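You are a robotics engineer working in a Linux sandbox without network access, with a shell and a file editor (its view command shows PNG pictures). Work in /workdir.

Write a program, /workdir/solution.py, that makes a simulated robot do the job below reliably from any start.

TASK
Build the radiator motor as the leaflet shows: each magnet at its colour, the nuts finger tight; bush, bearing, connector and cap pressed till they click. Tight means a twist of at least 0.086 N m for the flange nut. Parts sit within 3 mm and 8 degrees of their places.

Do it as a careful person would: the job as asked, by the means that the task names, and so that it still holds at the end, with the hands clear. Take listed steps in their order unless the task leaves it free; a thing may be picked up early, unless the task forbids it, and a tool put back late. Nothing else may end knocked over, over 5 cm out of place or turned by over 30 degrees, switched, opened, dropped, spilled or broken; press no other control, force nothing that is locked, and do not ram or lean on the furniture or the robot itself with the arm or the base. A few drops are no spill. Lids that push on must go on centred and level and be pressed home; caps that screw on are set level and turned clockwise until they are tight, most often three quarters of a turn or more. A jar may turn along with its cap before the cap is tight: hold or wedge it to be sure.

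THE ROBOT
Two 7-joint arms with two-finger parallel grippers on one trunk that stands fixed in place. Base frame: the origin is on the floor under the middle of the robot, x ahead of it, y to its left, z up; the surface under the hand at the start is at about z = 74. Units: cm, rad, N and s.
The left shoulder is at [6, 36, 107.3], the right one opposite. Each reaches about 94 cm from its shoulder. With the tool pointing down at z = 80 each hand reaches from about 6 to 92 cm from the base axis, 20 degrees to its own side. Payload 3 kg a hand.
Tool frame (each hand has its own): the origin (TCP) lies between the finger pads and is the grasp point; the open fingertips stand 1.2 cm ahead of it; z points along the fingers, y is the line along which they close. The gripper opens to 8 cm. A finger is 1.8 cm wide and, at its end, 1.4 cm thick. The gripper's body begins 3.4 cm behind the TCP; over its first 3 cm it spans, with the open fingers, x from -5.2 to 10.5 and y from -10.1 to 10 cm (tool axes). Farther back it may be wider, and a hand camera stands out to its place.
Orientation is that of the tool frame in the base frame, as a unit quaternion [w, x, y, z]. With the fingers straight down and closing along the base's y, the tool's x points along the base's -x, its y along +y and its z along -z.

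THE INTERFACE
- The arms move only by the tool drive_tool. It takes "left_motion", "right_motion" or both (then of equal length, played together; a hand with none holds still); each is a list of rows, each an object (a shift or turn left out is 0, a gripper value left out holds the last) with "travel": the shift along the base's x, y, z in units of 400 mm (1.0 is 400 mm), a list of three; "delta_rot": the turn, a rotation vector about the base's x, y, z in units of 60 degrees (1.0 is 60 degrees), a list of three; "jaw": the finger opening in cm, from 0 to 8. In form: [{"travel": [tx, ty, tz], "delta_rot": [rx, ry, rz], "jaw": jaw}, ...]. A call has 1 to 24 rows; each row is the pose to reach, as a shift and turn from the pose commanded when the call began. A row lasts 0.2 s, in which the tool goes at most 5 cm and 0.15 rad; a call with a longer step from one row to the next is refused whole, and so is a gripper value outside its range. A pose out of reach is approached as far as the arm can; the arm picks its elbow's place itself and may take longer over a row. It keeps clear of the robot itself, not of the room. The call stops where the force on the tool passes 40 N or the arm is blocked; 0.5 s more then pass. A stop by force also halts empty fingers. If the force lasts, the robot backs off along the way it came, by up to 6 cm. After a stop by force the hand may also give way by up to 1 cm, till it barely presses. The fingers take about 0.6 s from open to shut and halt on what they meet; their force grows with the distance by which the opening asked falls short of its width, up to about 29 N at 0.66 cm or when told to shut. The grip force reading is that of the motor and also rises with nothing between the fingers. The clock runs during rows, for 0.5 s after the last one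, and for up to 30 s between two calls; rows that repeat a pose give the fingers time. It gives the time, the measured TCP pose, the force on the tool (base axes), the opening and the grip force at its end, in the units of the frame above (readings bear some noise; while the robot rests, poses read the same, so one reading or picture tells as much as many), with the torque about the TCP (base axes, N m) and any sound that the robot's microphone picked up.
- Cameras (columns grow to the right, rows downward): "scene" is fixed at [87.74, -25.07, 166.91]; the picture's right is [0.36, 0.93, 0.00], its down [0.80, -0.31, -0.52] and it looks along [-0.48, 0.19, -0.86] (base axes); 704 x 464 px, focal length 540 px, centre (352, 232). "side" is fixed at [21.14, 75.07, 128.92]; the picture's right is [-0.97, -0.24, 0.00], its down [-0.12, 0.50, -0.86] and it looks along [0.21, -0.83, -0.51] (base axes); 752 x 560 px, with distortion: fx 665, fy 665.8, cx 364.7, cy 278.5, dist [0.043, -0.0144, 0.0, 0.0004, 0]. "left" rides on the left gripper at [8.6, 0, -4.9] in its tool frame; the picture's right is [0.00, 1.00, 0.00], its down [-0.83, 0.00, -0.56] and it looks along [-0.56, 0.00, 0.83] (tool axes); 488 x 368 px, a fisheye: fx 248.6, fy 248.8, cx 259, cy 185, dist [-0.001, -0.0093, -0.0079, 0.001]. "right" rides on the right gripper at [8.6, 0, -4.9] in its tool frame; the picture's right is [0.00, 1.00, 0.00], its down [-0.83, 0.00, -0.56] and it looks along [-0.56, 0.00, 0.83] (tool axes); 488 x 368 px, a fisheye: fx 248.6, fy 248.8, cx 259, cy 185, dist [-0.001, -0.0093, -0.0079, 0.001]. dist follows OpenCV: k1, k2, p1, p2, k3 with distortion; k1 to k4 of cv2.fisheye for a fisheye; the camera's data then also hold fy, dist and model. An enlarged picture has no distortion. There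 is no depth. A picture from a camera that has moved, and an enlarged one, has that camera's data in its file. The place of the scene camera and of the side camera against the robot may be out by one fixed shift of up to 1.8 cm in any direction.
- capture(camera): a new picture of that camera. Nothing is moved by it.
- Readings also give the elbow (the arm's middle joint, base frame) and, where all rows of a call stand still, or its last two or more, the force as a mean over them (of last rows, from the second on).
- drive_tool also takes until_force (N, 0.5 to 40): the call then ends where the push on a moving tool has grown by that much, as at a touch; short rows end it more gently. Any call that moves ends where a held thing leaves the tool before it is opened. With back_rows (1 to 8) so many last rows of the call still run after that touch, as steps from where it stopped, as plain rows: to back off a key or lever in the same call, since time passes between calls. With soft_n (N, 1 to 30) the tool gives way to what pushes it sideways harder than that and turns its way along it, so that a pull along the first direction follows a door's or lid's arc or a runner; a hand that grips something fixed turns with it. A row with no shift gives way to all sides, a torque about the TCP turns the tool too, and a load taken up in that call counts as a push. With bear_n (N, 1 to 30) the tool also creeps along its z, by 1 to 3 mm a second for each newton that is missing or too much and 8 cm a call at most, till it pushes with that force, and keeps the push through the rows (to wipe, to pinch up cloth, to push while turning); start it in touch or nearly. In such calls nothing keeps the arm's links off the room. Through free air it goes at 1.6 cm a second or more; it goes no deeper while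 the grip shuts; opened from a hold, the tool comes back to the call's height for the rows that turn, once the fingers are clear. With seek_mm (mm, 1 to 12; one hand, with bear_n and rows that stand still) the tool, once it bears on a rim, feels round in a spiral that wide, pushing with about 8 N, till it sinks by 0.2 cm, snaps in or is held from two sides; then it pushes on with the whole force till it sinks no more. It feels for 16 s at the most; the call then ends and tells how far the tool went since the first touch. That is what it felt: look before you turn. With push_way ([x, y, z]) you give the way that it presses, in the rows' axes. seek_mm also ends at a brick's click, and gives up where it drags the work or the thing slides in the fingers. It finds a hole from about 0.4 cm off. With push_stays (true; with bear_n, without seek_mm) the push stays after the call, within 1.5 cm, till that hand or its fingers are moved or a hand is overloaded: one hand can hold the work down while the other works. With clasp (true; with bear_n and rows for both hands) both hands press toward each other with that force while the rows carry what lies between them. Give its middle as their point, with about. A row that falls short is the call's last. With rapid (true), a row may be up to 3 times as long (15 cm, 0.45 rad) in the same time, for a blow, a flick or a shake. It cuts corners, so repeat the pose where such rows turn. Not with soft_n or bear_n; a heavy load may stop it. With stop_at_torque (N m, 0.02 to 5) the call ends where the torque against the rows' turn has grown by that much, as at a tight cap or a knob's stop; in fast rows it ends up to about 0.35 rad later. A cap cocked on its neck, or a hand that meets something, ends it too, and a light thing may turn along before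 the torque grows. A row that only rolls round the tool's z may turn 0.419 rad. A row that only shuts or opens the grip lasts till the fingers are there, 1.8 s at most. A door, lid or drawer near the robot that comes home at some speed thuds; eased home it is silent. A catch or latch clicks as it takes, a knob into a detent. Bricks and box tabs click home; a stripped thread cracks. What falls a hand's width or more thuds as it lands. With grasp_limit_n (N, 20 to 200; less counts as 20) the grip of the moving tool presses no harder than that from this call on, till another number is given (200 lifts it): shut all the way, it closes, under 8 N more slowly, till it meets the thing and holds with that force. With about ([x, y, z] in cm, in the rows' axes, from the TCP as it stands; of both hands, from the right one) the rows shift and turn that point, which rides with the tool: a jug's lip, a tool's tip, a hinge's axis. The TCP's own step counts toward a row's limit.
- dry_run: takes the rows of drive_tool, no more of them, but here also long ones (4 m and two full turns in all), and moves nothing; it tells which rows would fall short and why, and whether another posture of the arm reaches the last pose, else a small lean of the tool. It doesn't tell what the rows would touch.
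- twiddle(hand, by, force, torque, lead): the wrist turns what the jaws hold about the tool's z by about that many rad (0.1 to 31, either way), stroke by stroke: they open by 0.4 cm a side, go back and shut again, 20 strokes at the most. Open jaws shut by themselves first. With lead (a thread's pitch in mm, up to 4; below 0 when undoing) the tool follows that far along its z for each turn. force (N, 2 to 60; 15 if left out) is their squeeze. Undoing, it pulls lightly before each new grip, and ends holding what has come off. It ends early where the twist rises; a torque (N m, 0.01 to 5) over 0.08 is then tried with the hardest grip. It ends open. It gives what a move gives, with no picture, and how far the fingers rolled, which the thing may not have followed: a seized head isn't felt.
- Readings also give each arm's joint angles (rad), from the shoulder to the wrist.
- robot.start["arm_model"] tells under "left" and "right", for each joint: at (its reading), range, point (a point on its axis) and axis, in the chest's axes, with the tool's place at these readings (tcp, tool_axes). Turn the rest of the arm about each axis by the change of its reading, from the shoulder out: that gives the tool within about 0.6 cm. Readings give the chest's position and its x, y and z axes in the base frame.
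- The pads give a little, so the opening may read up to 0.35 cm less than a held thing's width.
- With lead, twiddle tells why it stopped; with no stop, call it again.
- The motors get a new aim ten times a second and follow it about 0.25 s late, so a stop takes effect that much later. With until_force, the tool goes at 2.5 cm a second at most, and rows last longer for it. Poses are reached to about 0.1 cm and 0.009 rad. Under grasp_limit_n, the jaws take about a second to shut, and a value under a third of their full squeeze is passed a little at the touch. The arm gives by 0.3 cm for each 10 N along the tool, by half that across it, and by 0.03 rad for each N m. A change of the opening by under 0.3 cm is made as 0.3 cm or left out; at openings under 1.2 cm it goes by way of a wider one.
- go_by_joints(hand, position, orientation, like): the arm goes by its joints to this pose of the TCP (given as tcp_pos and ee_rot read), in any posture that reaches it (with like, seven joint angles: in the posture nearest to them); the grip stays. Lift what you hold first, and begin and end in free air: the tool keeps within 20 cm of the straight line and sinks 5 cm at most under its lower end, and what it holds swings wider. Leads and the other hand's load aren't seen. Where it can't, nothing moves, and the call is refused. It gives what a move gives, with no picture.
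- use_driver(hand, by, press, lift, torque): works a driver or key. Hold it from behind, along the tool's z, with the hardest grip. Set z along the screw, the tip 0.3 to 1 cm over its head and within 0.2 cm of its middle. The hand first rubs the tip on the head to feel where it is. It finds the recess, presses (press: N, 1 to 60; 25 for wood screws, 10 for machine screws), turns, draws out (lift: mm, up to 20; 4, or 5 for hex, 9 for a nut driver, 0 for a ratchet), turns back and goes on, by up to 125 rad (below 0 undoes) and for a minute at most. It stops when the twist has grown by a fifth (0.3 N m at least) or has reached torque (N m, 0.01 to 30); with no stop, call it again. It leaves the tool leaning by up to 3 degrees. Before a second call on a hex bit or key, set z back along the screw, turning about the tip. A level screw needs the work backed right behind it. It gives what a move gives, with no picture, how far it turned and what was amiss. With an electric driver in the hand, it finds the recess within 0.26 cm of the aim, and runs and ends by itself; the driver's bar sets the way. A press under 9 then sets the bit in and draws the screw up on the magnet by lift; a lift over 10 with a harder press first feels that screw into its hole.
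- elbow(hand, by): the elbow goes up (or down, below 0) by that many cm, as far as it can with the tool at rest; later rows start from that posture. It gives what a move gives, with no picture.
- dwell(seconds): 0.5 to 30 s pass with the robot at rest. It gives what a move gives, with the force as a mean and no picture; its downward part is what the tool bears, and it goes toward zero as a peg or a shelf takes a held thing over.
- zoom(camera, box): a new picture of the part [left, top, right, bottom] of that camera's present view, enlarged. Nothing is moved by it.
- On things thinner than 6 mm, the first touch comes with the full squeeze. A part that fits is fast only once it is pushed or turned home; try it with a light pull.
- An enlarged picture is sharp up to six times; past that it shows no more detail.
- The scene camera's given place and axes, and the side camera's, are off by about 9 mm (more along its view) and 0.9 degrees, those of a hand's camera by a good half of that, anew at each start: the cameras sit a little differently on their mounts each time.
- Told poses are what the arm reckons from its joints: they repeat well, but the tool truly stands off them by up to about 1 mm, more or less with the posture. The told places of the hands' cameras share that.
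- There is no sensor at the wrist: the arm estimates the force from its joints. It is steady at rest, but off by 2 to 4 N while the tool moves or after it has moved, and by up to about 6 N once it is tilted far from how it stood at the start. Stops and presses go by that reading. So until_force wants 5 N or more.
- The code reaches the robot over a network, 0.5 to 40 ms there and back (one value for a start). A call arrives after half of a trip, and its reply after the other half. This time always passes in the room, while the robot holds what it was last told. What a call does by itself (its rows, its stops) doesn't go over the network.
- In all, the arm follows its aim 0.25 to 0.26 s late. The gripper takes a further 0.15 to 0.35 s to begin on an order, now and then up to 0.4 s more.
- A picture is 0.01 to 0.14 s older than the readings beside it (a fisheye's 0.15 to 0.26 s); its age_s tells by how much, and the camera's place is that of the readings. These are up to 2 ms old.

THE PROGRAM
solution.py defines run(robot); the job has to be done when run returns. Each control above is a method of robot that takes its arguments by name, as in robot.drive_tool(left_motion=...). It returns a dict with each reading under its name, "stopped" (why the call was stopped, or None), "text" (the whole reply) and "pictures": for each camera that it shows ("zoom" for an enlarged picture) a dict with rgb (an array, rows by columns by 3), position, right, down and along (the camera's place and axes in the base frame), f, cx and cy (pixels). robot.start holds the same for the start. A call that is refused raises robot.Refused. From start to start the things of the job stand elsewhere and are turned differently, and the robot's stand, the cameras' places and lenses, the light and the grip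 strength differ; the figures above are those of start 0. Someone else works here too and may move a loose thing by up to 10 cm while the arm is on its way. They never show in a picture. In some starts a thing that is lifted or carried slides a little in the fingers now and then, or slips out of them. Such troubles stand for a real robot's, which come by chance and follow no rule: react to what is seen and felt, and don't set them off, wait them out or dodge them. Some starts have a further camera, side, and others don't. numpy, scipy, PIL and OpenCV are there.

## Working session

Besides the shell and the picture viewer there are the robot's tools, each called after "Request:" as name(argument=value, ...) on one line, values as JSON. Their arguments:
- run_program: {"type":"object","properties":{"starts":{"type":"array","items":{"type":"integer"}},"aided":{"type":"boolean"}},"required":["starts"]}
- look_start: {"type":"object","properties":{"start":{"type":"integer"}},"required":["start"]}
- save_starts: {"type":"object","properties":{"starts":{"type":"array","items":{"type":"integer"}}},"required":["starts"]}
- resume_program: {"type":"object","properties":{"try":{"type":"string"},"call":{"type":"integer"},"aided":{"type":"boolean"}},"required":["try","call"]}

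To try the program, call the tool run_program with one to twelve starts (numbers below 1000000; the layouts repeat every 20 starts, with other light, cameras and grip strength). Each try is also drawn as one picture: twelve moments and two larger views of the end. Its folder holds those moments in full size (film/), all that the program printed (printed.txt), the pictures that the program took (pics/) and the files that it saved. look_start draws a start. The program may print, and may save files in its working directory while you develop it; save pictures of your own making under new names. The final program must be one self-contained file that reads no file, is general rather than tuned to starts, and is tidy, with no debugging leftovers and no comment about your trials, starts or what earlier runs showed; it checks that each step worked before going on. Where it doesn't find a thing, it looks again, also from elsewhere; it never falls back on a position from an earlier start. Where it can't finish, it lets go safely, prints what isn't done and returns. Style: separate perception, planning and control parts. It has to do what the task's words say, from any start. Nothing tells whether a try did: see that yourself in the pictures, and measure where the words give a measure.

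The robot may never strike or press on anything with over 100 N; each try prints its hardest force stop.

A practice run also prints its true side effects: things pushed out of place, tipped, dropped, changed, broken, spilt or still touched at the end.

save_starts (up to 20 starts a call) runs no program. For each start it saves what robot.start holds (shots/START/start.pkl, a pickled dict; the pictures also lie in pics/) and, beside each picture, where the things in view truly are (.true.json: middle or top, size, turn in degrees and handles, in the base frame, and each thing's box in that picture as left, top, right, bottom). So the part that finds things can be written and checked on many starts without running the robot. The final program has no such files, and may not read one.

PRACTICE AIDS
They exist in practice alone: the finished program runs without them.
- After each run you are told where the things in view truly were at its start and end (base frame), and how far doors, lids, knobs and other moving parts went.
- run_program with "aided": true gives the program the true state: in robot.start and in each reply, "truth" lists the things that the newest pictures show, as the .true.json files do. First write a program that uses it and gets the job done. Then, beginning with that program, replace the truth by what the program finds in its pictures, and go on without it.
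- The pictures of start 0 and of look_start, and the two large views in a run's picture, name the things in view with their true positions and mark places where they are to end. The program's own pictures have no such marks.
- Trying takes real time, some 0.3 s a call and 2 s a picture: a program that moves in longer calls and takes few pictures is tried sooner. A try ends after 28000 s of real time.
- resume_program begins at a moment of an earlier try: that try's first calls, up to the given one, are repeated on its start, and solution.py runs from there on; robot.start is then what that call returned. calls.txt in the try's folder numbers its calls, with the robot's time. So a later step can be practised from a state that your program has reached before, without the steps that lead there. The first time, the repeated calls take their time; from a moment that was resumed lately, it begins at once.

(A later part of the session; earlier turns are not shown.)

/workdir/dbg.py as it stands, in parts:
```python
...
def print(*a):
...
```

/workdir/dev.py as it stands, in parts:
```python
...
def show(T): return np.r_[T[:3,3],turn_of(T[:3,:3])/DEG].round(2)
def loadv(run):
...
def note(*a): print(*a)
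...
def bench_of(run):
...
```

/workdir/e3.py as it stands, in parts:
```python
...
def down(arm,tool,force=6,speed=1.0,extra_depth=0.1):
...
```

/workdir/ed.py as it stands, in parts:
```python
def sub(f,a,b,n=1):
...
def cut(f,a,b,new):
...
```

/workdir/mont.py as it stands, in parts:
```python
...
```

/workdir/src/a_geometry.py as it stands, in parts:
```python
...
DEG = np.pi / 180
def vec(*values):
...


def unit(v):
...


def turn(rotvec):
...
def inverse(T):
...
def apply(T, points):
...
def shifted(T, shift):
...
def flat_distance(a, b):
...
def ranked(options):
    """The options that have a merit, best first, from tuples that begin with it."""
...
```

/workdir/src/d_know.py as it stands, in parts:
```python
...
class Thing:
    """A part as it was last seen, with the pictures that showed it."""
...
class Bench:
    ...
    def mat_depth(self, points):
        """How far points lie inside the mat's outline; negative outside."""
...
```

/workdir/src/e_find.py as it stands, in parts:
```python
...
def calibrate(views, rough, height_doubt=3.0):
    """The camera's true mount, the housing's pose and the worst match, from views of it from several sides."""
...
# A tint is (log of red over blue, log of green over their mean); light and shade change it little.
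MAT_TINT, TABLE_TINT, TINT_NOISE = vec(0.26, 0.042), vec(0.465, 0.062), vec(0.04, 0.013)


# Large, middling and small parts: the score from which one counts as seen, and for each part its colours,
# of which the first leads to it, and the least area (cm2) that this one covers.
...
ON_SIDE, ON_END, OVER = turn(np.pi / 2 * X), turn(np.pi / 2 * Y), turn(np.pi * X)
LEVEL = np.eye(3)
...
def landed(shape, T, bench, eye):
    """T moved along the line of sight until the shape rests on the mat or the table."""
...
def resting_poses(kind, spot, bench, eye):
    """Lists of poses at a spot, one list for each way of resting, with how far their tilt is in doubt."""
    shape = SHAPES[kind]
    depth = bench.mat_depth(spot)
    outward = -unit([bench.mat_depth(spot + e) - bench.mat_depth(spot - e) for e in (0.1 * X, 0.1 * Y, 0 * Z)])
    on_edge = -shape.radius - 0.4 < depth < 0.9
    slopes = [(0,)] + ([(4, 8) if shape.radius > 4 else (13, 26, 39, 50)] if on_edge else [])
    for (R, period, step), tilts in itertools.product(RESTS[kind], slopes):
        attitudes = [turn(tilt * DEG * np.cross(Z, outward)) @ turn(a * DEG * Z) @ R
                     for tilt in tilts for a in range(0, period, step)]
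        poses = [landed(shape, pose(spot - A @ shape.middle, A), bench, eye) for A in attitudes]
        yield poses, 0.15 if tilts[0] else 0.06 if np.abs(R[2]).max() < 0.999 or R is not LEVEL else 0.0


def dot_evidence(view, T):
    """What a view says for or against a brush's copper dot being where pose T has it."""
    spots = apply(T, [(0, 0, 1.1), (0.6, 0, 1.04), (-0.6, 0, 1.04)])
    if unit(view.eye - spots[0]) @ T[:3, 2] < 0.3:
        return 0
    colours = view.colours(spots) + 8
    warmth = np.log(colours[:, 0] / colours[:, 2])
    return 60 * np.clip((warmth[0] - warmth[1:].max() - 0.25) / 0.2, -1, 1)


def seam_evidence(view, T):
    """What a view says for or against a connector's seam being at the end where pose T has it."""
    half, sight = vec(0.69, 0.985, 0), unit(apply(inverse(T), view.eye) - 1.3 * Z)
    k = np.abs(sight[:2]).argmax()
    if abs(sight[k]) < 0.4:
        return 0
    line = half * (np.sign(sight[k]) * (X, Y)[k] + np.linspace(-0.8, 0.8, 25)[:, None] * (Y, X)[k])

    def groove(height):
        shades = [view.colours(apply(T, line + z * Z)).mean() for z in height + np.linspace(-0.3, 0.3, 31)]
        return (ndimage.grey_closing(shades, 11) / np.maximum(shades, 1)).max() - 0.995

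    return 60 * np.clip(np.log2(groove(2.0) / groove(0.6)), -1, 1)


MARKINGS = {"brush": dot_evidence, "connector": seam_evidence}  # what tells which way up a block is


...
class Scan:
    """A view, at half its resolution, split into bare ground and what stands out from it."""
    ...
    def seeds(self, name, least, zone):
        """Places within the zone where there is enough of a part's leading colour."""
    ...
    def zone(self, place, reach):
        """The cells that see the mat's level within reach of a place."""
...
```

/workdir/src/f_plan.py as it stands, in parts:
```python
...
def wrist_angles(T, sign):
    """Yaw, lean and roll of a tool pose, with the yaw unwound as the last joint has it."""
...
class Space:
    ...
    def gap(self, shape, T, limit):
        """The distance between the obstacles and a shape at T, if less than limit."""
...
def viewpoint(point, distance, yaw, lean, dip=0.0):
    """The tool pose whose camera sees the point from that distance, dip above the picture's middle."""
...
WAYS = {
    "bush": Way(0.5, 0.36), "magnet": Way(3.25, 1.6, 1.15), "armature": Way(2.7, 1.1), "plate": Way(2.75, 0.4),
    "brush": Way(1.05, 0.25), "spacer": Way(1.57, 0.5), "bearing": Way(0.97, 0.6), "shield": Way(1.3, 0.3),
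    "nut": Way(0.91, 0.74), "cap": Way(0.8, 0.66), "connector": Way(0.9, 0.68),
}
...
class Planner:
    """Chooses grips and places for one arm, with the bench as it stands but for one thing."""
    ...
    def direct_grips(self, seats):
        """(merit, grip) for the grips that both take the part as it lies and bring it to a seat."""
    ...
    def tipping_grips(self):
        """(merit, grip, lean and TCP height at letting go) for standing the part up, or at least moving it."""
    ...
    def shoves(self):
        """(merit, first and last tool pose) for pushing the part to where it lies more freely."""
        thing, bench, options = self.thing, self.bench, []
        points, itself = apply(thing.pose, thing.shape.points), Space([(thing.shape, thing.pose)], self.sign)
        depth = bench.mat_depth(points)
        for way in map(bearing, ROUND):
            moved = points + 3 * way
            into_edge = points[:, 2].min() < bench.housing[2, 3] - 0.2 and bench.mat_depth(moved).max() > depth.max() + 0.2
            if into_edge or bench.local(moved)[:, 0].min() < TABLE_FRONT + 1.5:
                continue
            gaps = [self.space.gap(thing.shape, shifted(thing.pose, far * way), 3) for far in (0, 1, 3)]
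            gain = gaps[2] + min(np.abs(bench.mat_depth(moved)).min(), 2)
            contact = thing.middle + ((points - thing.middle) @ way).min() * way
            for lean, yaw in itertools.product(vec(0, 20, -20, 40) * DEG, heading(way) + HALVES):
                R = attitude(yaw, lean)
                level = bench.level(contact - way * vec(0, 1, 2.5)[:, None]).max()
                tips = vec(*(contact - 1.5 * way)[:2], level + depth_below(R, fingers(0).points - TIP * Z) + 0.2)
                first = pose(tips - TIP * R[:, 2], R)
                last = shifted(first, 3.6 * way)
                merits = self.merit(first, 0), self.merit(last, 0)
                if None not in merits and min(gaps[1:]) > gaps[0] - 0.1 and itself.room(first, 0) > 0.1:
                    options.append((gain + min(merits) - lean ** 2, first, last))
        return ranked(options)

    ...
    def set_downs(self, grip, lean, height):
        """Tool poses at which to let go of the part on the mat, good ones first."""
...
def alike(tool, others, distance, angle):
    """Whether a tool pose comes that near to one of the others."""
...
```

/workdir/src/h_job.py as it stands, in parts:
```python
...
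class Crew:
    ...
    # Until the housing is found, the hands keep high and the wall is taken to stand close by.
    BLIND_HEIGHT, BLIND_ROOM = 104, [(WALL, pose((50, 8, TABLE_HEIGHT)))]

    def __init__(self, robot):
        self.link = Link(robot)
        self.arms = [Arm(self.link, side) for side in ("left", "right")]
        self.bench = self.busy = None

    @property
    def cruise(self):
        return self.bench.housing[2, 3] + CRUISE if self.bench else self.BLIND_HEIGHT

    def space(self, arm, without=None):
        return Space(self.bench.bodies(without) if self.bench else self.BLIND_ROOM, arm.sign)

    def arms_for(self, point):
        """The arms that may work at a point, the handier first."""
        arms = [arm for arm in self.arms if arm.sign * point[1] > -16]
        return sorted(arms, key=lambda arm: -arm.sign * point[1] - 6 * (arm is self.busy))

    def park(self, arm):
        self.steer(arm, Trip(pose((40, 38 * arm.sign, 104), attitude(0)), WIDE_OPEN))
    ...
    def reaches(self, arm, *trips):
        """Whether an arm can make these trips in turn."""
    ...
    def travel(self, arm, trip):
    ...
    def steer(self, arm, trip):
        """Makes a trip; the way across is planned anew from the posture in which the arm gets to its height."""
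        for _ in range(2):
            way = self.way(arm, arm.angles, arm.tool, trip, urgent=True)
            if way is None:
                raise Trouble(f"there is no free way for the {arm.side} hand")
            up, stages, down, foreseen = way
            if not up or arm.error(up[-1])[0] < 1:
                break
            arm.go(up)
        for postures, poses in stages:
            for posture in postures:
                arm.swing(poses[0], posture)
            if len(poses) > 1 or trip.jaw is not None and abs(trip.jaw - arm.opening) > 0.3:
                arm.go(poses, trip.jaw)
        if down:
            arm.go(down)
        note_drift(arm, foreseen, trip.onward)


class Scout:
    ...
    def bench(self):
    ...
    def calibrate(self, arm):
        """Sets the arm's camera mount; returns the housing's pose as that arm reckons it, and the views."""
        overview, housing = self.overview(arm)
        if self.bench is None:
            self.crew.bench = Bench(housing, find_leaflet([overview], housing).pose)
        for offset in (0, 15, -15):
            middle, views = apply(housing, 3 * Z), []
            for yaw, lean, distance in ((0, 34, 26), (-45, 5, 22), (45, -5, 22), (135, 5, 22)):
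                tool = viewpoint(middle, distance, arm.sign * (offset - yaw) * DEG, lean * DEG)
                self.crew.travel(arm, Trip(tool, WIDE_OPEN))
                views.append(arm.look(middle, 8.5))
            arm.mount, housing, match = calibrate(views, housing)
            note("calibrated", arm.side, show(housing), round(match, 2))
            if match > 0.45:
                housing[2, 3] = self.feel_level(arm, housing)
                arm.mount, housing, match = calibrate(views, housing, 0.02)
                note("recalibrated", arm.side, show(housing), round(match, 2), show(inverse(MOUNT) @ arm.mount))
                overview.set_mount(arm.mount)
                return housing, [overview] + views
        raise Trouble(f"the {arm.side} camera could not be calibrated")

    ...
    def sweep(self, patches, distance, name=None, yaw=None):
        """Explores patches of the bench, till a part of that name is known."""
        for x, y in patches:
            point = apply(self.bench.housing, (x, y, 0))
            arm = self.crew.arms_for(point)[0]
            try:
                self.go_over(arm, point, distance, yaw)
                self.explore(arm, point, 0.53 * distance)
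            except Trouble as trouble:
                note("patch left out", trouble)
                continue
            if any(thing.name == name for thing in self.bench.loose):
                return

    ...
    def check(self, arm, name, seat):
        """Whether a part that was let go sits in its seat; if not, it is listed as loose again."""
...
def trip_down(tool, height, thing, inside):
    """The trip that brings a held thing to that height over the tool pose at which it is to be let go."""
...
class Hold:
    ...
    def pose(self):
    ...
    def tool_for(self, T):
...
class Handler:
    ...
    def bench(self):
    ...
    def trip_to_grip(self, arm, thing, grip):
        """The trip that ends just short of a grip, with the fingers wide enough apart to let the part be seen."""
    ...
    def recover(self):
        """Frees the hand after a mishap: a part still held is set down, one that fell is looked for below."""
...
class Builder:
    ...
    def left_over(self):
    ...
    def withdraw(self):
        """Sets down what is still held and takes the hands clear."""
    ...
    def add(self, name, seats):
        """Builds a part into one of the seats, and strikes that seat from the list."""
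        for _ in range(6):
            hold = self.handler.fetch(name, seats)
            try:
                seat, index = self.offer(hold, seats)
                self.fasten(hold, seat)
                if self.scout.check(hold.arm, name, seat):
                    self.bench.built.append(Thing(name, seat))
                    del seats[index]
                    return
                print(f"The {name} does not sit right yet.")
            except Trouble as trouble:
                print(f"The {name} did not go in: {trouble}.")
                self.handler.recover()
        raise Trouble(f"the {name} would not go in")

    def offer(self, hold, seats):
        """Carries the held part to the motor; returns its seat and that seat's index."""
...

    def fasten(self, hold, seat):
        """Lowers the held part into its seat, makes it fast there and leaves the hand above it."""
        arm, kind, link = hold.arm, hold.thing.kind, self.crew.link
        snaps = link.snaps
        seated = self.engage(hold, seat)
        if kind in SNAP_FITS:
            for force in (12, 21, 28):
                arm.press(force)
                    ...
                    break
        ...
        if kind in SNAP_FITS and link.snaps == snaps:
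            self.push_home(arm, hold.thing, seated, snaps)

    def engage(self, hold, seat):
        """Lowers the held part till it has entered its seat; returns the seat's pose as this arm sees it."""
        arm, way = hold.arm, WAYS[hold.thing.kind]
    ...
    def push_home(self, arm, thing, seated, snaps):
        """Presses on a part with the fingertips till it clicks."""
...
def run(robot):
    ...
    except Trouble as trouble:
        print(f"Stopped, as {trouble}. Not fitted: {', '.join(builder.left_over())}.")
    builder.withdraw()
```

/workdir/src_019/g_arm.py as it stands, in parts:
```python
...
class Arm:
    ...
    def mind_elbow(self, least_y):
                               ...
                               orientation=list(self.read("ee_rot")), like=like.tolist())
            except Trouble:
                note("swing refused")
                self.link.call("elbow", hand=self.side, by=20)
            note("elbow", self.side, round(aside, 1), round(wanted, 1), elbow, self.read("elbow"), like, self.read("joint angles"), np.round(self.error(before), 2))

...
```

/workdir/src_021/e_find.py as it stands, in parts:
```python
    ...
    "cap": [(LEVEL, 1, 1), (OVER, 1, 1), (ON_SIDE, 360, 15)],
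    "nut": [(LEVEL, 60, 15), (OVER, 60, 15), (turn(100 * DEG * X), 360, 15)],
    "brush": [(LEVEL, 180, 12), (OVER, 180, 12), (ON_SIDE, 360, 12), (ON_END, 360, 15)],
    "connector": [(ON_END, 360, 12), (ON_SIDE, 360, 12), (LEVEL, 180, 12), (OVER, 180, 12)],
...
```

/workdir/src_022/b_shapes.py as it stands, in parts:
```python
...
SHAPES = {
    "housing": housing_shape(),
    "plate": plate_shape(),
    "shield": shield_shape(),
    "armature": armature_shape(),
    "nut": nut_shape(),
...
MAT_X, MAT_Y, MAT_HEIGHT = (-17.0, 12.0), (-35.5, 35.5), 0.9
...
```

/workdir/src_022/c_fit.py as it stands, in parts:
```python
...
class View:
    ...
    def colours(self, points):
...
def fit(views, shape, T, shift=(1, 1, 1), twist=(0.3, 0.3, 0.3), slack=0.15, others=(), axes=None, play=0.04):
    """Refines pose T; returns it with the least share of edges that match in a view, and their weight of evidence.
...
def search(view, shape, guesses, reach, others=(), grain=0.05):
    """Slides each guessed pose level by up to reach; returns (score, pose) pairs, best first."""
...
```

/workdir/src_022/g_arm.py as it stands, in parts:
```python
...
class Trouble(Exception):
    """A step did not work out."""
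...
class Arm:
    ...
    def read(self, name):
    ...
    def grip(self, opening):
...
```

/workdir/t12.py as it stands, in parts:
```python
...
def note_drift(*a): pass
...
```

View /workdir/pics/v.png

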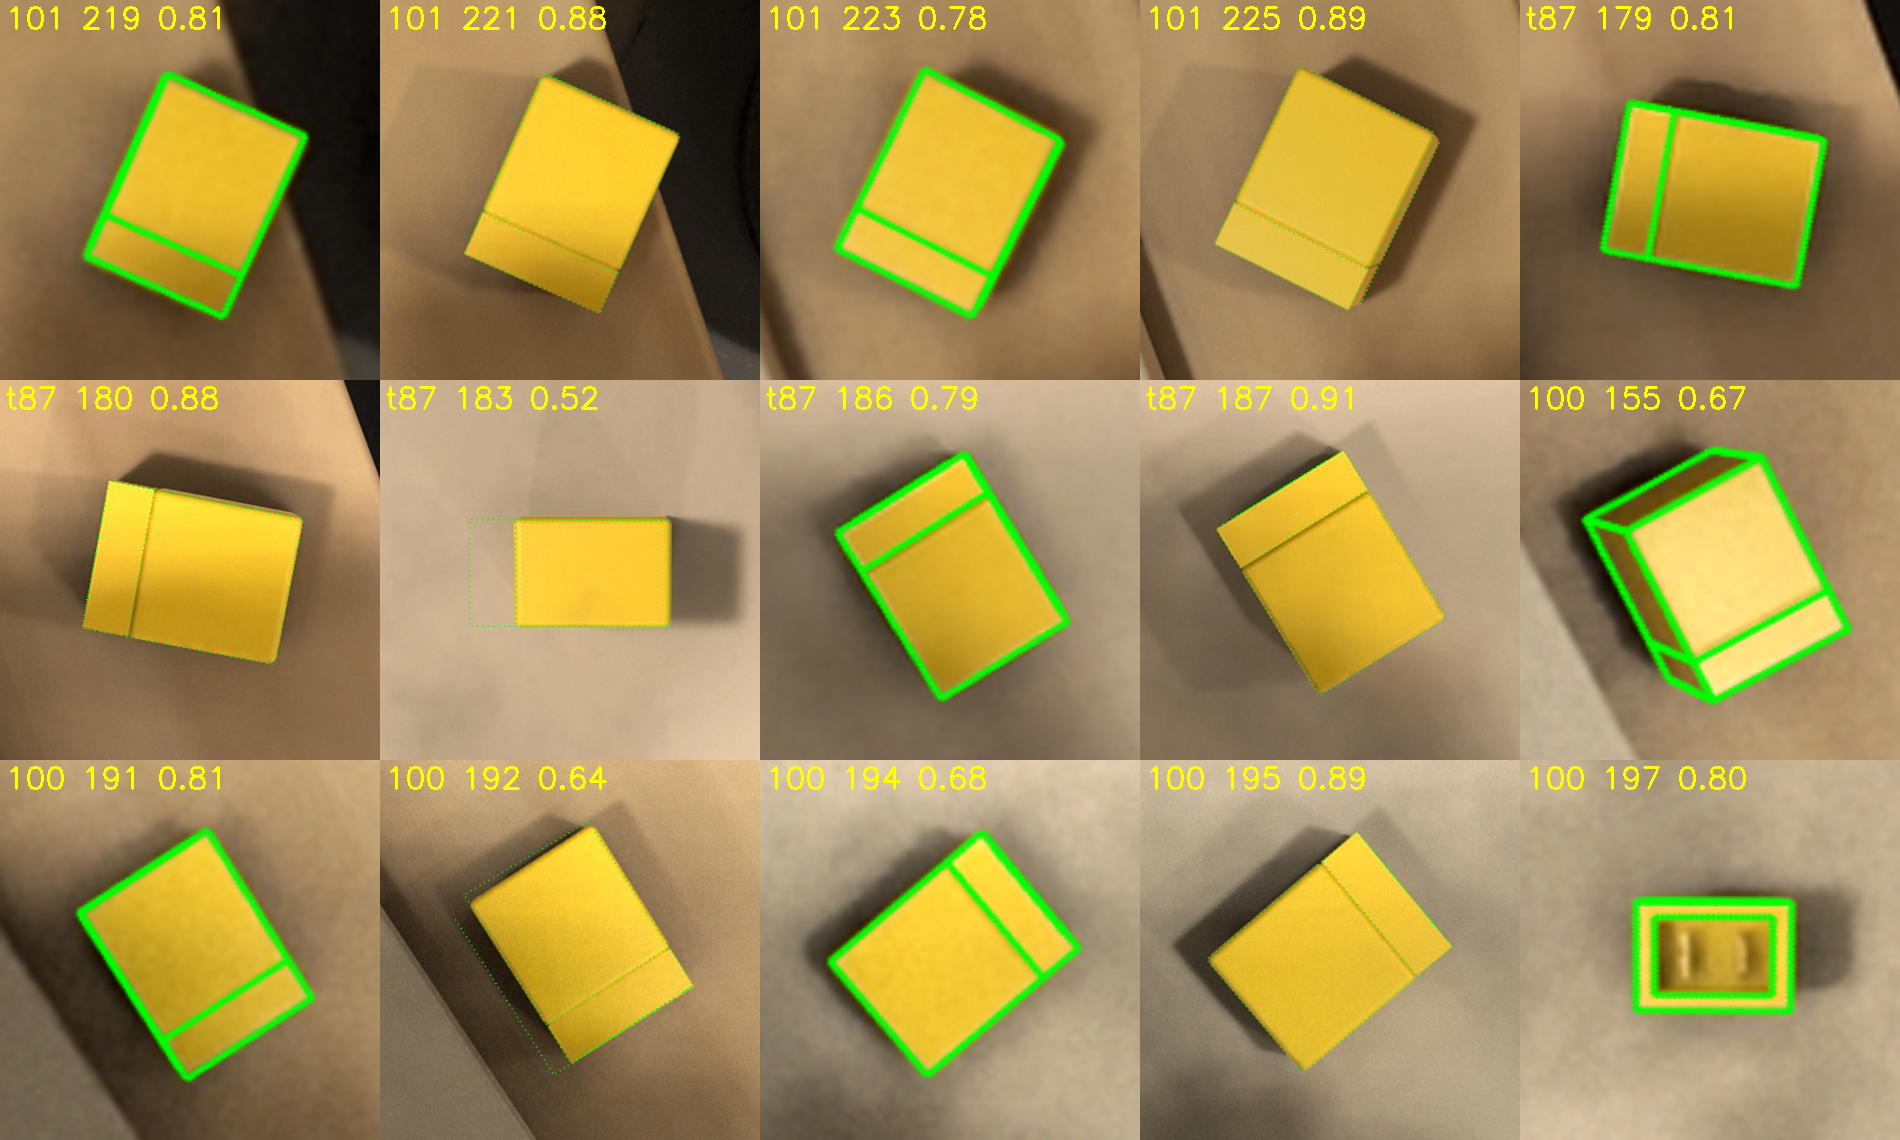

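```bash
cd /workdir && export OMP_NUM_THREADS=1 && cat > t26.py <<'E'
from dev import *
run,i='022_start100',192
V=loadv(run); b=bench_of(run); v=V[i]; sc=Scan(v,b); shape=SHAPES['connector']
spot=list(sc.seeds('connector',1.0,sc.zone(v.point,12)))[0]
print(b.mat_depth(spot))
for poses,doubt in resting_poses('connector',spot,b,v.eye):
    print(doubt,len(poses))
    for score,T in search(v,shape,poses,0.5+0.35*shape.radius,(),0.05)[:5]:
        print('  ',round(score,2),T[2,:3].round(1),T[:3,2].round(2),apply(T,shape.middle).round(1),b.mat_depth(apply(T,shape.points)).max().round(2))
E
python3 t26.py | head -30
```

```text
-2.0938089601503904
0.06 36
   0.56 [-1.  0.  0.] [0. 1. 0.] [ 33.1 -13.3  74.8] -1.13
   0.4 [-1.  0.  0.] [0.09 1.   0.  ] [ 33.1 -13.3  74.8] -1.02
   0.39 [-1.  0.  0.] [1. 0. 0.] [ 33.4 -13.6  74.8] -0.51
   0.32 [-1.  0.  0.] [-0.09  1.    0.  ] [ 33.1 -13.3  74.8] -1.03
   0.31 [-1.  0.  0.] [-1.    0.09  0.  ] [ 32.8 -13.5  74.8] -1.03
0.15 144
   0.46 [-1.  -0.2  0. ] [-0.  1.  0.] [ 33.2 -13.3  75. ] -0.83
   0.35 [-1.  -0.2  0. ] [0.08 1.   0.02] [ 33.2 -13.3  75. ] -0.73
   0.34 [-0.6 -0.8  0.1] [0.06 1.   0.07] [ 33.2 -13.3  75.4] -0.72
   0.33 [-1.  -0.2 -0. ] [-0.08  1.   -0.02] [ 33.2 -13.2  75. ] -0.77
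   0.31 [-0.8 -0.6  0. ] [-0.  1.  0.] [ 32.8 -13.3  75.2] -1.15
0.06 36
   0.35 [0. 1. 0.] [ 0. -1.  0.] [ 32.8 -13.3  75.1] -1.7
   0.32 [0. 1. 0.] [0.09 1.   0.  ] [ 32.8 -13.3  75.1] -1.62
   0.31 [0. 1. 0.] [ 1. -0.  0.] [ 33.4 -13.8  75.1] -0.5
   0.27 [0. 1. 0.] [1.   0.09 0.  ] [ 33.4 -13.8  75.1] -0.45
   0.27 [0. 1. 0.] [ 1.   -0.09  0.  ] [ 33.3 -13.9  75.1] -0.47
0.15 144
   0.32 [0.  1.  0.2] [ 0.97 -0.    0.22] [ 32.9 -13.8  75.3] -0.78
   0.32 [0.4 0.9 0. ] [ 0.08 -1.    0.04] [ 33.1 -13.2  75.3] -0.95
   0.31 [-0.8  0.6  0.1] [0.06 1.   0.07] [ 32.8 -13.2  75.3] -1.1
   0.31 [ 0.8  0.6 -0. ] [ 0. -1. -0.] [ 32.8 -13.2  75.2] -1.13
   0.31 [ 0.6  0.8 -0. ] [ 0. -1. -0.] [ 33.2 -13.2  75.3] -0.77
0.0 30
   0.28 [0. 0. 1.] [0. 0. 1.] [ 33.2 -13.8  75.4] -0.98
   0.26 [0. 0. 1.] [0. 0. 1.] [ 33.2 -13.8  75.4] -0.92
   0.25 [0. 0. 1.] [0. 0. 1.] [ 33.2 -13.9  75.4] -0.95
   0.22 [0. 0. 1.] [0. 0. 1.] [ 33.5 -13.5  75.4] -0.93
```

```bash
cd /workdir && export OMP_NUM_THREADS=1 && python3 - <<'E'
from ed import *
cut('e_find.py','def seam_evidence(view, T):','MARKINGS = ','''def seam_evidence(view, T):
    """What a view says against a connector at pose T: corners that are not yellow, and a seam at the other end."""
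    corners = list(itertools.product((-0.55, 0.55), (-0.85, 0.85), (0.15, 2.45)))
    gold = np.log(view.colours(apply(T, corners)) + 8) @ (-0.6, 1, -0.4)
    sight = unit(apply(inverse(T), view.eye) - 1.3 * Z)
    k = np.abs(sight[:2]).argmax()
    line = (0.69, 0.985, 0) * (np.sign(sight[k]) * (X, Y)[k] + np.linspace(-0.8, 0.8, 25)[:, None] * (Y, X)[k])

    def groove(height):
        shades = [view.colours(apply(T, line + z * Z)).mean() + 1 for z in height + np.linspace(-0.3, 0.3, 31)]
        return (ndimage.grey_closing(shades, 11) / shades).max() - 0.995

    wrong_end = np.clip(np.log2(groove(0.6) / groove(2.0)), 0, 1) if abs(sight[k]) > 0.4 else 0
    return -100 * wrong_end - 30 * (gold < 0.08).sum()


''')
E
grep -n -B2 -A1 "^MARKINGS" src/e_find.py; python3 t24.py; cat t3.sh t3.py
```

```text
169-
170-
171:MARKINGS = {"brush": dot_evidence, "connector": seam_evidence}  # what tells which way up a block is
172-
022_start101 219 explore [('connector', np.float64(0.81), [24.8, -10.5, 74.8], [0.7, 0.7, 0.0], 0)]
022_start101 221 inspect [('connector', np.float64(0.88), [24.8, -10.5, 74.8], [0.7, 0.7, -0.0], 0)]
022_start101 223 explore [('connector', np.float64(0.78), [26.9, -12.7, 74.8], [0.7, 0.7, -0.0], 0)]
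022_start101 225 inspect [('connector', np.float64(0.89), [26.9, -12.7, 74.8], [0.7, 0.7, 0.0], 0)]
022_start87 179 explore [('connector', np.float64(0.81), [26.5, -9.8, 74.8], [0.9, -0.5, -0.0], 0)]
022_start87 180 inspect [('connector', np.float64(0.88), [26.5, -9.8, 74.7], [0.8, -0.5, 0.0], 0)]
022_start87 183 inspect [('connector', np.float64(0.85), [35.1, -10.3, 76.3], [-0.0, 0.0, -1.0], 0)]
022_start87 186 explore [('connector', np.float64(0.79), [35.1, -9.9, 75.7], [0.0, -1.0, -0.0], 0)]
022_start87 187 inspect [('connector', np.float64(0.91), [35.1, -9.9, 75.6], [0.0, -1.0, 0.0], 0)]
022_start100 155 explore [('connector', np.float64(0.67), [33.1, -13.2, 74.7], [0.0, 1.0, -0.0], 0)]
022_start100 191 explore [('connector', np.float64(0.81), [33.1, -13.2, 74.9], [0.0, 1.0, -0.0], 0)]
022_start100 192 inspect [('connector', np.float64(0.82), [33.1, -13.2, 74.8], [0.0, 1.0, 0.0], 0)]
022_start100 194 explore [('connector', np.float64(0.68), [40.3, -13.9, 75.7], [-1.0, -0.0, -0.0], 0)]
022_start100 195 inspect [('connector', np.float64(0.89), [40.3, -13.9, 75.7], [-1.0, -0.0, 0.0], 0)]
022_start100 197 explore [('connector', np.float64(0.8), [40.2, -14.2, 76.3], [0.0, 0.0, 1.0], 0)]
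export OMP_NUM_THREADS=1; (python3 t3.py 20 21 22 23 > /tmp/a 2>&1 & python3 t3.py 24 25 26 28 29 > /tmp/b 2>&1; wait); cat /tmp/a /tmp/b | grep -v ' OK ' | grep -v -E 'NEW (nut|stand|connector|cap) 0.[5-9]' | cut -c1-200; cat /tmp/a /tmp/b | grep -E ' (OK|NEW) ' | awk '{n[$4]++; s[$4]+=$5; if(!($4 in m)||$5<m[$4])m[$4]=$5; if($7>r[$4])r[$4]=$7; t+=$NF; c++} END{for(k in n)print k,n[k],s[k]/n[k],"min",m[k],"maxriv",r[k]; print t/c}'
from dev import *
def nm(n): return n.replace(' field','') if 'magnet' in n else n.split()[-1]
for s in map(int,sys.argv[1:]):
    V,H=loadc(s); b=Bench(H,find_leaflet([V[0],V[5]],H).pose)
    for i,v in enumerate(V):
        if v.tag!='run' or v.tool[2,3]<86.2: continue
        t0=time.time(); sc=Scan(v,b); RIV.clear(); th=sc.recognise(sc.zone(v.point,9)); dt=time.time()-t0
        tr=min(v.truth,key=lambda t:flat_distance(t['centre'],v.point)); hit=False
        for t in th:
            near=min(v.truth,key=lambda q:flat_distance(q['centre'],t.middle)); d=flat_distance(near['centre'],t.middle)
            ok=d<(2 if t.shape.radius>2.5 else 1.3) and nm(near['name'])==t.name
            riv=max([(r.score,r.name) for rr in RIV for r in rr if r.name!=t.name and flat_distance(r.middle,t.middle)<1.5],default=(0,''))
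            hit|=ok and near is tr
            print(s,i,'OK ' if ok else 'NEW' if d>2.5 else 'BAD',t.name.replace(' ','_'),round(t.score,2),'riv',round(riv[0],2),riv[1] or '-','tilt',round(t.tilt/DEG),near['tilt'] if ok else '',t.middle.round(1),'cover',np.round(Scan(v,b).cover(t),2),round(dt,1))
        if not hit: print(s,i,'MISS',tr['name'],tr['centre'],sorted({(r.name,float(round(r.score,2))) for rr in RIV for r in rr},key=lambda a:-a[1])[:3])
```

```bash
cd /workdir && export OMP_NUM_THREADS=1 && (sh t3.sh > /tmp/t3.out 2>&1 &) ; grep -h ">>" runs/02[0-2]_*/notes.txt | grep -v Fitted | cut -c1-230 | sed 's/^\[[^]]*\] >> //' | sort | uniq -c | sort -rn | head -40; for r in 022_start100 022_start101 022_start76; do grep -A8 -B2 -n -i "left the\|leaves\|slip" runs/$r/replies.txt | grep -E "drive_tool|_tcp_pos|slip|left the|leaves" | cut -c1-200 | head -24; done
```

```text
     47 A patch of the bench was left out: there is no free way for the left hand.
     16 A patch of the bench was left out: there is no free way for the right hand.
     15 A patch of the bench was left out: the right camera cannot get a view.
      3 The red magnet has to be taken again: there is no free way for the left hand.
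      2 The nut has to be taken again: the right camera cannot get a view.
      1 The spacer has to be taken again: the right arm was stopped: stopped in row 5 (right hand): the held thing left the tool; the commanded pose is now the measured one.
      1 The spacer did not go in: the right arm was stopped: stopped in row 4 (right hand): the held thing left the tool; the commanded pose is now the measured one.
      1 The red magnet has to be taken again: the left arm was stopped: stopped in row 9 (left hand): the held thing left the tool; the commanded pose is now the measured one.
      1 The red magnet has to be taken again: the left arm was stopped: stopped in row 6 (left hand): the held thing left the tool; the commanded pose is now the measured one.
      1 The red magnet did not go in: it stays on the edge of its seat.
      1 The plate has to be taken again: the plate is not where it was.
      1 The nut has to be taken again: the right arm was stopped: stopped in row 6 (right hand): the held thing left the tool; the commanded pose is now the measured one.
      1 The nut has to be taken again: the right arm was stopped: stopped in row 13 (right hand): the held thing left the tool; the commanded pose is now the measured one.
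      1 The nut has to be taken again: the right arm was stopped: stopped in row 12 (right hand): the arm was blocked (forearm on something outside); the commanded pose is now the measured one.
      1 The nut has to be taken again: the nut is not where it was.
      1 The nut has to be taken again: the fingers met something on their way down.
      1 The nut has to be taken again: the fingers did not close on it as planned.
      1 The nut did not go in: the right arm was stopped: stopped in row 5 (right hand): the held thing left the tool; the commanded pose is now the measured one.
      1 The nut did not go in: the right arm was stopped: stopped in row 4 (right hand): the held thing left the tool; the commanded pose is now the measured one.
      1 The hand could not be taken all the way back: there is no free way for the right hand.
      1 The hand could not be taken all the way back: there is no free way for the left hand.
      1 The hand could not be taken all the way back: the right arm was stopped: stopped in row 11 (right hand): the arm was blocked (forearm on something outside); the commanded pose is now the measured one.
      1 The connector has to be taken again: the fingers met something on their way down.
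      1 The bush has to be taken again: the bush is not where it was.
      1 The brush has to be taken again: the right arm was stopped: stopped in row 9 (right hand): the held thing left the tool; the commanded pose is now the measured one.
      1 The brush has to be taken again: the right arm was stopped: stopped in row 6 (right hand): the held thing left the tool; the commanded pose is now the measured one.
      1 The brush has to be taken again: the left arm was stopped: stopped in row 5 (left hand): the held thing left the tool; the commanded pose is now the measured one.
      1 The brush has to be taken again: the fingers met something on their way down.
      1 The brush has to be taken again: the brush is not where it was.
      1 The brush does not sit right yet.
      1 The brush did not go in: the left arm was stopped: stopped in row 7 (left hand): the held thing left the tool; the commanded pose is now the measured one.
      1 The blue magnet has to be taken again: the left arm was stopped: stopped in row 6 (left hand): the held thing left the tool; the commanded pose is now the measured one.
      1 The blue magnet did not go in: the left arm was stopped: stopped in row 4 (left hand): the held thing left the tool; the commanded pose is now the measured one.
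      1 The blue magnet did not go in: go_by_joints was refused: it found no way there; nothing moved.
      1 Stopped, as there is no free way for the right hand. Not fitted: 1 x bush, 2 x red magnet, 2 x blue magnet, 1 x armature, 1 x plate, 4 x brush, 1 x spacer, 1 x bearing, 1 x shield, 4 x nut, 1 x cap, 1 x connector.
      1 Stopped, as the blue magnet could not be taken. Not fitted: 1 x blue magnet, 1 x armature, 1 x plate, 4 x brush, 1 x spacer, 1 x bearing, 1 x shield, 4 x nut, 1 x cap, 1 x connector.
      1 Stopped, as no red magnet was found. Not fitted: 2 x red magnet, 2 x blue magnet, 1 x armature, 1 x plate, 4 x brush, 1 x spacer, 1 x bearing, 1 x shield, 4 x nut, 1 x cap, 1 x connector.
      1 Stopped, as no nut was found. Not fitted: 2 x nut, 1 x cap, 1 x connector.
      1 Stopped, as no nut was found. Not fitted: 1 x nut, 1 x cap, 1 x connector.
5369:stopped in row 7 (left hand): the held thing left the tool; the commanded pose is now the measured one
5372-#369 drive_tool {'left_motion': (23, [4.81, 0.41, -0.43], 8.0)}
5374-left_tcp_pos: [44.89, -1.43, 87.1]
7600:stopped in row 9 (right hand): the held thing left the tool; the commanded pose is now the measured one
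7603-#517 drive_tool {'right_motion': (11, [4.2, 0.01, -0.02], 8.0)}
7605-left_tcp_pos: [40.07, 37.86, 103.94]
8272:stopped in row 5 (right hand): the held thing left the tool; the commanded pose is now the measured one
8275-#562 drive_tool {'right_motion': (8, [2.25, 3.74, -0.4], 8.0)}
8277-left_tcp_pos: [40.07, 37.85, 103.94]
8499:stopped in row 4 (right hand): the held thing left the tool; the commanded pose is now the measured one
8502-#578 drive_tool {'right_motion': (8, [4.0, 0.57, 6.66], None)}
8504-left_tcp_pos: [40.07, 37.85, 103.94]
11057:stopped in row 4 (right hand): the held thing left the tool; the commanded pose is now the measured one
11060-#737 drive_tool {'right_motion': (8, [2.07, 3.56, -0.18], 8.0)}
11062-left_tcp_pos: [40.02, 37.99, 103.83]
15581:stopped in row 6 (right hand): the held thing left the tool; the commanded pose is now the measured one
15584-#1019 drive_tool {'right_motion': (6, [0.0, 0.0, 8.89], None)}
15586-left_tcp_pos: [40.02, 37.98, 103.83]
15871:stopped in row 13 (right hand): the held thing left the tool; the commanded pose is now the measured one
15874-#1038 drive_tool {'right_motion': (6, [1.71, 2.83, -0.86], 8.0)}
15876-left_tcp_pos: [40.03, 37.99, 103.82]
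3034:stopped in row 9 (left hand): the held thing left the tool; the commanded pose is now the measured one
3037-#223 drive_tool {'left_motion': (9, [2.8, -1.78, -1.46], 8.0)}
3039-left_tcp_pos: [38.54, 32.58, 88.08]
```

```bash
cd /workdir && python3 - <<'E'
import glob,re
import numpy as np
for f in sorted(glob.glob('runs/0[12]*_*/replies.txt')):
    blocks=re.split(r'^#',open(f).read(),flags=re.M)
    N=open(f.replace('replies','notes')).read() if glob.glob(f.replace('replies','notes')) else ''
    m=re.search(r'\] bench \[([^\]]*)\]',N)
    if not m: continue
    H=np.array(m.group(1).split(),float)[:3]
    for b in blocks:
        m=re.search(r'\((left|right) hand\): the held thing left',b)
        if m:
            p=np.array(eval(re.search(m.group(1)+r'_tcp_pos: (.*)',b).group(1)))
            print(f.split('/')[1],b.split('\n')[0][:70],'| rel',(p-H).round(1),'r',np.hypot(*(p-H)[:2]).round(1))
E
grep -n "blocked (forearm" runs/02[0-2]*/notes.txt | cut -c1-120
```

```text
018_start40 481 drive_tool {'right_motion': (11, [8.73, 0.29, -9.33], None)} | rel [-12.2 -30.3   3. ] r 32.6
018_start40 514 drive_tool {'right_motion': (13, [-11.71, 26.99, -2.14], None)} | rel [  6.8 -16.1  12.1] r 17.5
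020_start71 373 drive_tool {'left_motion': (19, [0.67, 1.68, 0.04], None)} | rel [-12.   15.7  13.2] r 19.8
020_start73 407 drive_tool {'right_motion': (11, [-8.53, 11.1, 0.01], None)} | rel [  8.  -30.6  12.1] r 31.6
020_start73 558 drive_tool {'right_motion': (9, [16.9, 11.51, -0.05], None)} | rel [ -4.3 -10.   12. ] r 10.8
020_start77 477 drive_tool {'left_motion': (6, [0.0, 0.0, 10.84], None)} | rel [-3.2 26.3 12.3] r 26.5
020_start78 310 drive_tool {'left_motion': (12, [1.55, 8.39, -0.05], None)} | rel [-13.2   2.5  12. ] r 13.4
021_start95 262 drive_tool {'left_motion': (6, [0.0, 0.0, 10.75], None)} | rel [-11.8  20.1  11.3] r 23.4
022_start100 367 drive_tool {'left_motion': (18, [18.62, -4.16, -0.01], None)} | rel [-12.    0.   12.6] r 12.0
022_start100 515 drive_tool {'right_motion': (10, [-9.51, -11.01, -0.02], None)} | rel [  2.4 -25.7  12.1] r 25.8
022_start100 560 drive_tool {'right_motion': (9, [4.73, -0.5, -0.08], None)} | rel [-14.2 -30.1  12.3] r 33.2
022_start100 576 drive_tool {'right_motion': (9, [4.53, 0.64, 10.76], None)} | rel [-14.7 -29.7   5.2] r 33.1
022_start101 735 drive_tool {'right_motion': (10, [13.5, 21.46, 0.01], None)} | rel [ -7.3 -12.7  12.1] r 14.6
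022_start101 1017 drive_tool {'right_motion': (6, [0.03, -0.01, -9.24], None)} | rel [ -7.6 -29.4   3. ] r 30.4
022_start101 1036 drive_tool {'right_motion': (15, [1.32, 2.14, 0.06], None)} | rel [ -7.4 -28.9  12.8] r 29.8
022_start76 221 drive_tool {'left_motion': (9, [0.77, 0.02, 12.52], None)} | rel [-11.5  41.2  14.5] r 42.8
runs/020_start73/notes.txt:265:[683 v158] >> The nut has to be taken again: the right arm was stopped: stopped in row 12
runs/020_start77/notes.txt:445:[1162 v224] >> The hand could not be taken all the way back: the right arm was stopped: s
```

```bash
cd /workdir && awk 'length>120 && $0 !~ /^ *note/ {print FILENAME":"FNR": "$0}' src/*.py; cat ed.py; python3 -m pyflakes --version; python3 -m pycodestyle --version
```

```text
src/e_find.py:111:     "nut": [(LEVEL, 60, 15), (OVER, 60, 15)] + [(turn(97 * DEG * X) @ turn(a * DEG * Z), 360, 15) for a in (0, 15, 30, 45)],
src/e_find.py:187:     starts = [(0, landed(shape, T, bench, view.eye), doubt) for score, T, doubt in starts[:8] if score > 0.6 * starts[0][0]]
src/e_find.py:224:         top, self.places = (view.eye + self.rays * (bench.housing[2, 3] - d - view.eye[2]) / drop for d in (0, MAT_HEIGHT))
src/e_find.py:310:             return fit([self.view], thing.shape, thing.pose, (0.3, 0.3, 0.1), (0.02, 0.02, 0.05), 0.3, others).match < 0.33
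src/f_plan.py:282:     options = [(-abs(turned) / 60 - abs(lean - 28) / 20 - extra / 5, viewpoint(point, distance + extra, yaw + turned * DEG, lean * DEG, 3 * DEG))
src/f_plan.py:490:             into_edge = points[:, 2].min() < bench.housing[2, 3] - 0.2 and bench.mat_depth(moved).max() > depth.max() + 0.2
src/f_plan.py:515:             return min([self.space.gap(post, pose(spot), wanted)] + [flat_distance(spot, p) + 1 for p in self.bench.puzzles])
src/f_plan.py:527:         options = then.direct_grips(seats) if axis == 2 else [option for option in then.tipping_grips() if option[0] > -2.5]
src/h_job.py:259:         near = ranked((5 - flat_distance(other.middle, thing.middle), other) for other in found if other.name == thing.name)
src/h_job.py:414:         """The arm and its grip, if there is one, and the tool's pose for setting down a part that cannot go straight on."""
src/h_job.py:423:                 if self.crew.reaches(arm, self.trip_to_grip(arm, thing, grip), trip_down(tool, 1.5, thing, inverse(grip.tool))):
src/h_job.py:432:                 tools = (tool for tool in planner.set_downs(grip, lean, height) if not alike(tool, self.placed, 3, 20 * DEG))
src/h_job.py:438:         return any(self.crew.way(arm, arm.angles, arm.tool, self.trip_to_grip(arm, thing, grip)) for grip in grips[:8:2])
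src/h_job.py:642:         tool = pose(apply(seated, (thing.shape.points[:, 2].max() + TIP) * Z), attitude(wrist_angles(arm.tool, arm.sign)[0]))
def sub(f,a,b,n=1):
    f='/workdir/src/'+f if '/' not in f else f
    s=open(f).read(); assert s.count(a)>=1,(f,a); open(f,'w').write(s.replace(a,b,n))
def cut(f,a,b,new):
    f='/workdir/src/'+f if '/' not in f else f
    s=open(f).read(); i=s.index(a); j=s.index(b,i) if b else len(s); open(f,'w').write(s[:i]+new+s[j:])
python3.13: No module named pyflakes
python3.13: No module named pycodestyle
```

```bash
cd /workdir && export OMP_NUM_THREADS=1 && python3 - <<'E'
from ed import *
e='e_find.py'
sub(e,'''    "nut": [(LEVEL, 60, 15), (OVER, 60, 15)] + [(turn(97 * DEG * X) @ turn(a * DEG * Z), 360, 15) for a in (0, 15, 30, 45)],''',
'''    "nut": [(LEVEL, 60, 15), (OVER, 60, 15),
            *((turn(97 * DEG * X) @ turn(a * DEG * Z), 360, 15) for a in (0, 15, 30, 45))],''')
sub(e,'''    starts = [(0, landed(shape, T, bench, view.eye), doubt) for score, T, doubt in starts[:8] if score > 0.6 * starts[0][0]]''',
'''    starts = [(0, landed(shape, T, bench, view.eye), doubt)
              for score, T, doubt in starts[:8] if score > 0.6 * starts[0][0]]''')
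sub(e,'''        top, self.places = (view.eye + self.rays * (bench.housing[2, 3] - d - view.eye[2]) / drop for d in (0, MAT_HEIGHT))''',
'''        top, self.places = (view.eye + self.rays * (bench.housing[2, 3] - depth - view.eye[2]) / drop
                            for depth in (0, MAT_HEIGHT))''')
sub(e,'''            return fit([self.view], thing.shape, thing.pose, (0.3, 0.3, 0.1), (0.02, 0.02, 0.05), 0.3, others).match < 0.33''',
'''            found = fit([self.view], thing.shape, thing.pose, (0.3, 0.3, 0.1), (0.02, 0.02, 0.05), 0.3, others)
            return found.match < 0.33''')
sub(e,'def dot_evidence(','def brush_evidence('); sub(e,'def seam_evidence(','def connector_evidence(')
sub(e,'{"brush": dot_evidence, "connector": seam_evidence}','{"brush": brush_evidence, "connector": connector_evidence}')
sub(e,'''TINT_NOISE = vec(0.26, 0.042), vec(0.465, 0.062), vec(0.04, 0.013)


''','''TINT_NOISE = vec(0.26, 0.042), vec(0.465, 0.062), vec(0.04, 0.013)

''')
sub(e,'''0.06 if np.abs(R[2]).max() < 0.999 or R is not LEVEL else 0.0''','''0.0 if R is LEVEL else 0.06''')
f='f_plan.py'
sub(f,'''    options = [(-abs(turned) / 60 - abs(lean - 28) / 20 - extra / 5, viewpoint(point, distance + extra, yaw + turned * DEG, lean * DEG, 3 * DEG))
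''','''    options = [(-abs(turned) / 60 - abs(lean - 28) / 20 - extra / 5,
                viewpoint(point, distance + extra, yaw + turned * DEG, lean * DEG, 3 * DEG))
''')
sub(f,'''        depth = bench.mat_depth(points)
''','''        depth, beside_mat = bench.mat_depth(points).max(), points[:, 2].min() < bench.housing[2, 3] - 0.2
''')
sub(f,'''            into_edge = points[:, 2].min() < bench.housing[2, 3] - 0.2 and bench.mat_depth(moved).max() > depth.max() + 0.2
''','''            into_edge = beside_mat and bench.mat_depth(moved).max() > depth + 0.2
''')
sub(f,'''            return min([self.space.gap(post, pose(spot), wanted)] + [flat_distance(spot, p) + 1 for p in self.bench.puzzles])
''','''            return min([self.space.gap(post, pose(spot), wanted)]
                       + [flat_distance(spot, place) + 1 for place in self.bench.puzzles])
''')
sub(f,'''        options = then.direct_grips(seats) if axis == 2 else [option for option in then.tipping_grips() if option[0] > -2.5]
        return then.thing, [option[1] for option in options]
''','''        options = then.direct_grips(seats) if axis == 2 else then.tipping_grips()
        return then.thing, [grip for merit, grip, *_ in options if merit > -2.5]
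''')
g='g_arm.py'
sub(g,'''    @property
    def angles(self):''','''    @property
    def yaw(self):
        return wrist_angles(self.tool, self.sign)[0]

    @property
    def angles(self):''')
h='h_job.py'
sub(h,'wrist_angles(arm.tool, arm.sign)[0]','arm.yaw',9)
sub(h,'''        near = ranked((5 - flat_distance(other.middle, thing.middle), other) for other in found if other.name == thing.name)
''','''        near = ranked((5 - flat_distance(other.middle, thing.middle), other)
                      for other in found if other.name == thing.name)
''')
sub(h,'''"""The arm and its grip, if there is one, and the tool's pose for setting down a part that cannot go straight on."""''',
'''"""The arm, its grip (None if there is none) and, unless the part can go straight on, where to set it down."""''')
sub(h,'''                if self.crew.reaches(arm, self.trip_to_grip(arm, thing, grip), trip_down(tool, 1.5, thing, inverse(grip.tool))):
''','''                trips = self.trip_to_grip(arm, thing, grip), trip_down(tool, 1.5, thing, inverse(grip.tool))
                if self.crew.reaches(arm, *trips):
''')
sub(h,'''                tools = (tool for tool in planner.set_downs(grip, lean, height) if not alike(tool, self.placed, 3, 20 * DEG))
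''','''                tools = (tool for tool in planner.set_downs(grip, lean, height)
                         if not alike(tool, self.placed, 3, 20 * DEG))
''')
sub(h,'''        return any(self.crew.way(arm, arm.angles, arm.tool, self.trip_to_grip(arm, thing, grip)) for grip in grips[:8:2])
''','''        trips = (self.trip_to_grip(arm, thing, next_grip) for next_grip in grips[:8:2])
        return any(self.crew.way(arm, arm.angles, arm.tool, trip) for trip in trips)
''')
sub(h,'up, stages, down, foreseen = way','up, stages, down, _ = way')
sub(h,'note_drift(arm, foreseen, trip.onward)','note_drift(arm, way[3], trip.onward)')
sub(h,'''                arm.mount, housing, match = calibrate(views, housing, 0.02)
                note("recalibrated", arm.side, show(housing), round(match, 2), show''','''                arm.mount, housing, _ = calibrate(views, housing, 0.02)
                note("recalibrated", arm.side, show(housing), show''')
sub(h,'''            except Trouble as trouble:
                note("patch left out", trouble)
''','''            except Trouble:
                note("patch left out", point)
''')
cut(h,'''            try:
                seat, index = self.offer(hold, seats)''','''    def fasten(self''','''            try:
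                seat, index = self.install(hold, seats)
                if self.scout.check(hold.arm, name, seat):
                    self.bench.built.append(Thing(name, seat))
                    del seats[index]
                    return
                print(f"The {name} does not sit right yet.")
            except Trouble as trouble:
                print(f"The {name} did not go in: {trouble}.")
                self.handler.recover()
        raise Trouble(f"the {name} would not go in")

    def install(self, hold, seats):
        """Brings the held part into a seat; returns that seat and its index, also if the part fell just there."""
        seat, index, trip = self.choose_seat(hold, seats)
        try:
            self.crew.travel(hold.arm, trip)
            self.fasten(hold, seat)
        except Trouble as trouble:
            if hold.intact or flat_distance(hold.pose[:3, 3], (self.bench.housing @ seat)[:3, 3]) > 2:
                raise
            print(f"The {hold.thing.name} was let go too early: {trouble}.")
            self.handler.hold = None
        return seat, index

    def choose_seat(self, hold, seats):
        """A seat that the held part can be brought to, its index and the trip there."""
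        seatings = Planner(self.bench, hold.thing, hold.arm.sign).seatings(seats, hold.grip)
        way = WAYS[hold.thing.kind]
        for _, seat, index in seatings[:16]:
            tool = hold.tool_for(shifted(self.bench.housing @ seat, way.release * Z))
            trip = trip_down(tool, way.entry + 1.2 - way.release, hold.thing, hold.inside)
            if self.crew.reaches(hold.arm, trip):
                return seat, index, trip
        raise Trouble("the hand has no room at the seat")

''')
sub(h,'''            self.push_home(arm, hold.thing, seated, snaps)
''','''            self.push_home(arm, hold.thing, seated, snaps)
            if link.snaps == snaps:
                print(f"No click was heard from the {kind}.")
''')
sub(h,'''Not fitted: {', '.join(builder.left_over())}.")
    builder.withdraw()''','''Not fitted: {', '.join(builder.left_over())}.")
    finally:
        builder.withdraw()''')
E
sed -i 's/seam_evidence/connector_evidence/' t24.py
cat > final.sh <<'E'
cat src/*.py | grep -v -E '^ *note(_[a-z]+)?\(' > final.py
python3 - <<'P'
import ast,re
s=open('final.py').read(); t=ast.parse(s)
print(len(s.splitlines()),'lines; longest',max(map(len,s.splitlines())))
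names=[n.id for n in ast.walk(t) if isinstance(n,ast.Name) and isinstance(n.ctx,ast.Load)]+[n.attr for n in ast.walk(t) if isinstance(n,ast.Attribute) and isinstance(n.ctx,ast.Load)]
defs=[n.name for n in ast.walk(t) if isinstance(n,(ast.FunctionDef,ast.ClassDef))]+[n.id for n in ast.walk(t) if isinstance(n,ast.Name) and isinstance(n.ctx,ast.Store)]+[n.attr for n in ast.walk(t) if isinstance(n,ast.Attribute) and isinstance(n.ctx,ast.Store)]
print('unused',sorted({d for d in defs if d not in names}))
for f in ast.walk(t):
    if isinstance(f,ast.FunctionDef):
        L={n.id for n in ast.walk(f) if isinstance(n,ast.Name) and isinstance(n.ctx,ast.Load)}
        S={n.id for n in ast.walk(f) if isinstance(n,ast.Name) and isinstance(n.ctx,ast.Store)}|{a.arg for a in f.args.args}|{n.name for n in ast.walk(f) if isinstance(n,ast.ExceptHandler) and n.name}
        if S-L-{'_','self'}: print('local unused',f.name,S-L-{'_','self'})
import builtins
known=set(defs)|set(dir(builtins))|{a.arg for n in ast.walk(t) if isinstance(n,ast.arguments) for a in n.args+[x for x in (n.vararg,n.kwarg) if x]}|{(a.asname or a.name) for n in ast.walk(t) if isinstance(n,(ast.Import,ast.ImportFrom)) for a in n.names}|{n.name for n in ast.walk(t) if isinstance(n,ast.ExceptHandler)}
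print('undefined',{n.id for n in ast.walk(t) if isinstance(n,ast.Name)}-known)
P
python3 -c "import final"
E
sh final.sh; awk 'length>120 {print FNR": "$0}' final.py; cat /tmp/t3.out
```

```text
2592 lines; longest 120
unused ['_', 'run']
undefined set()
```

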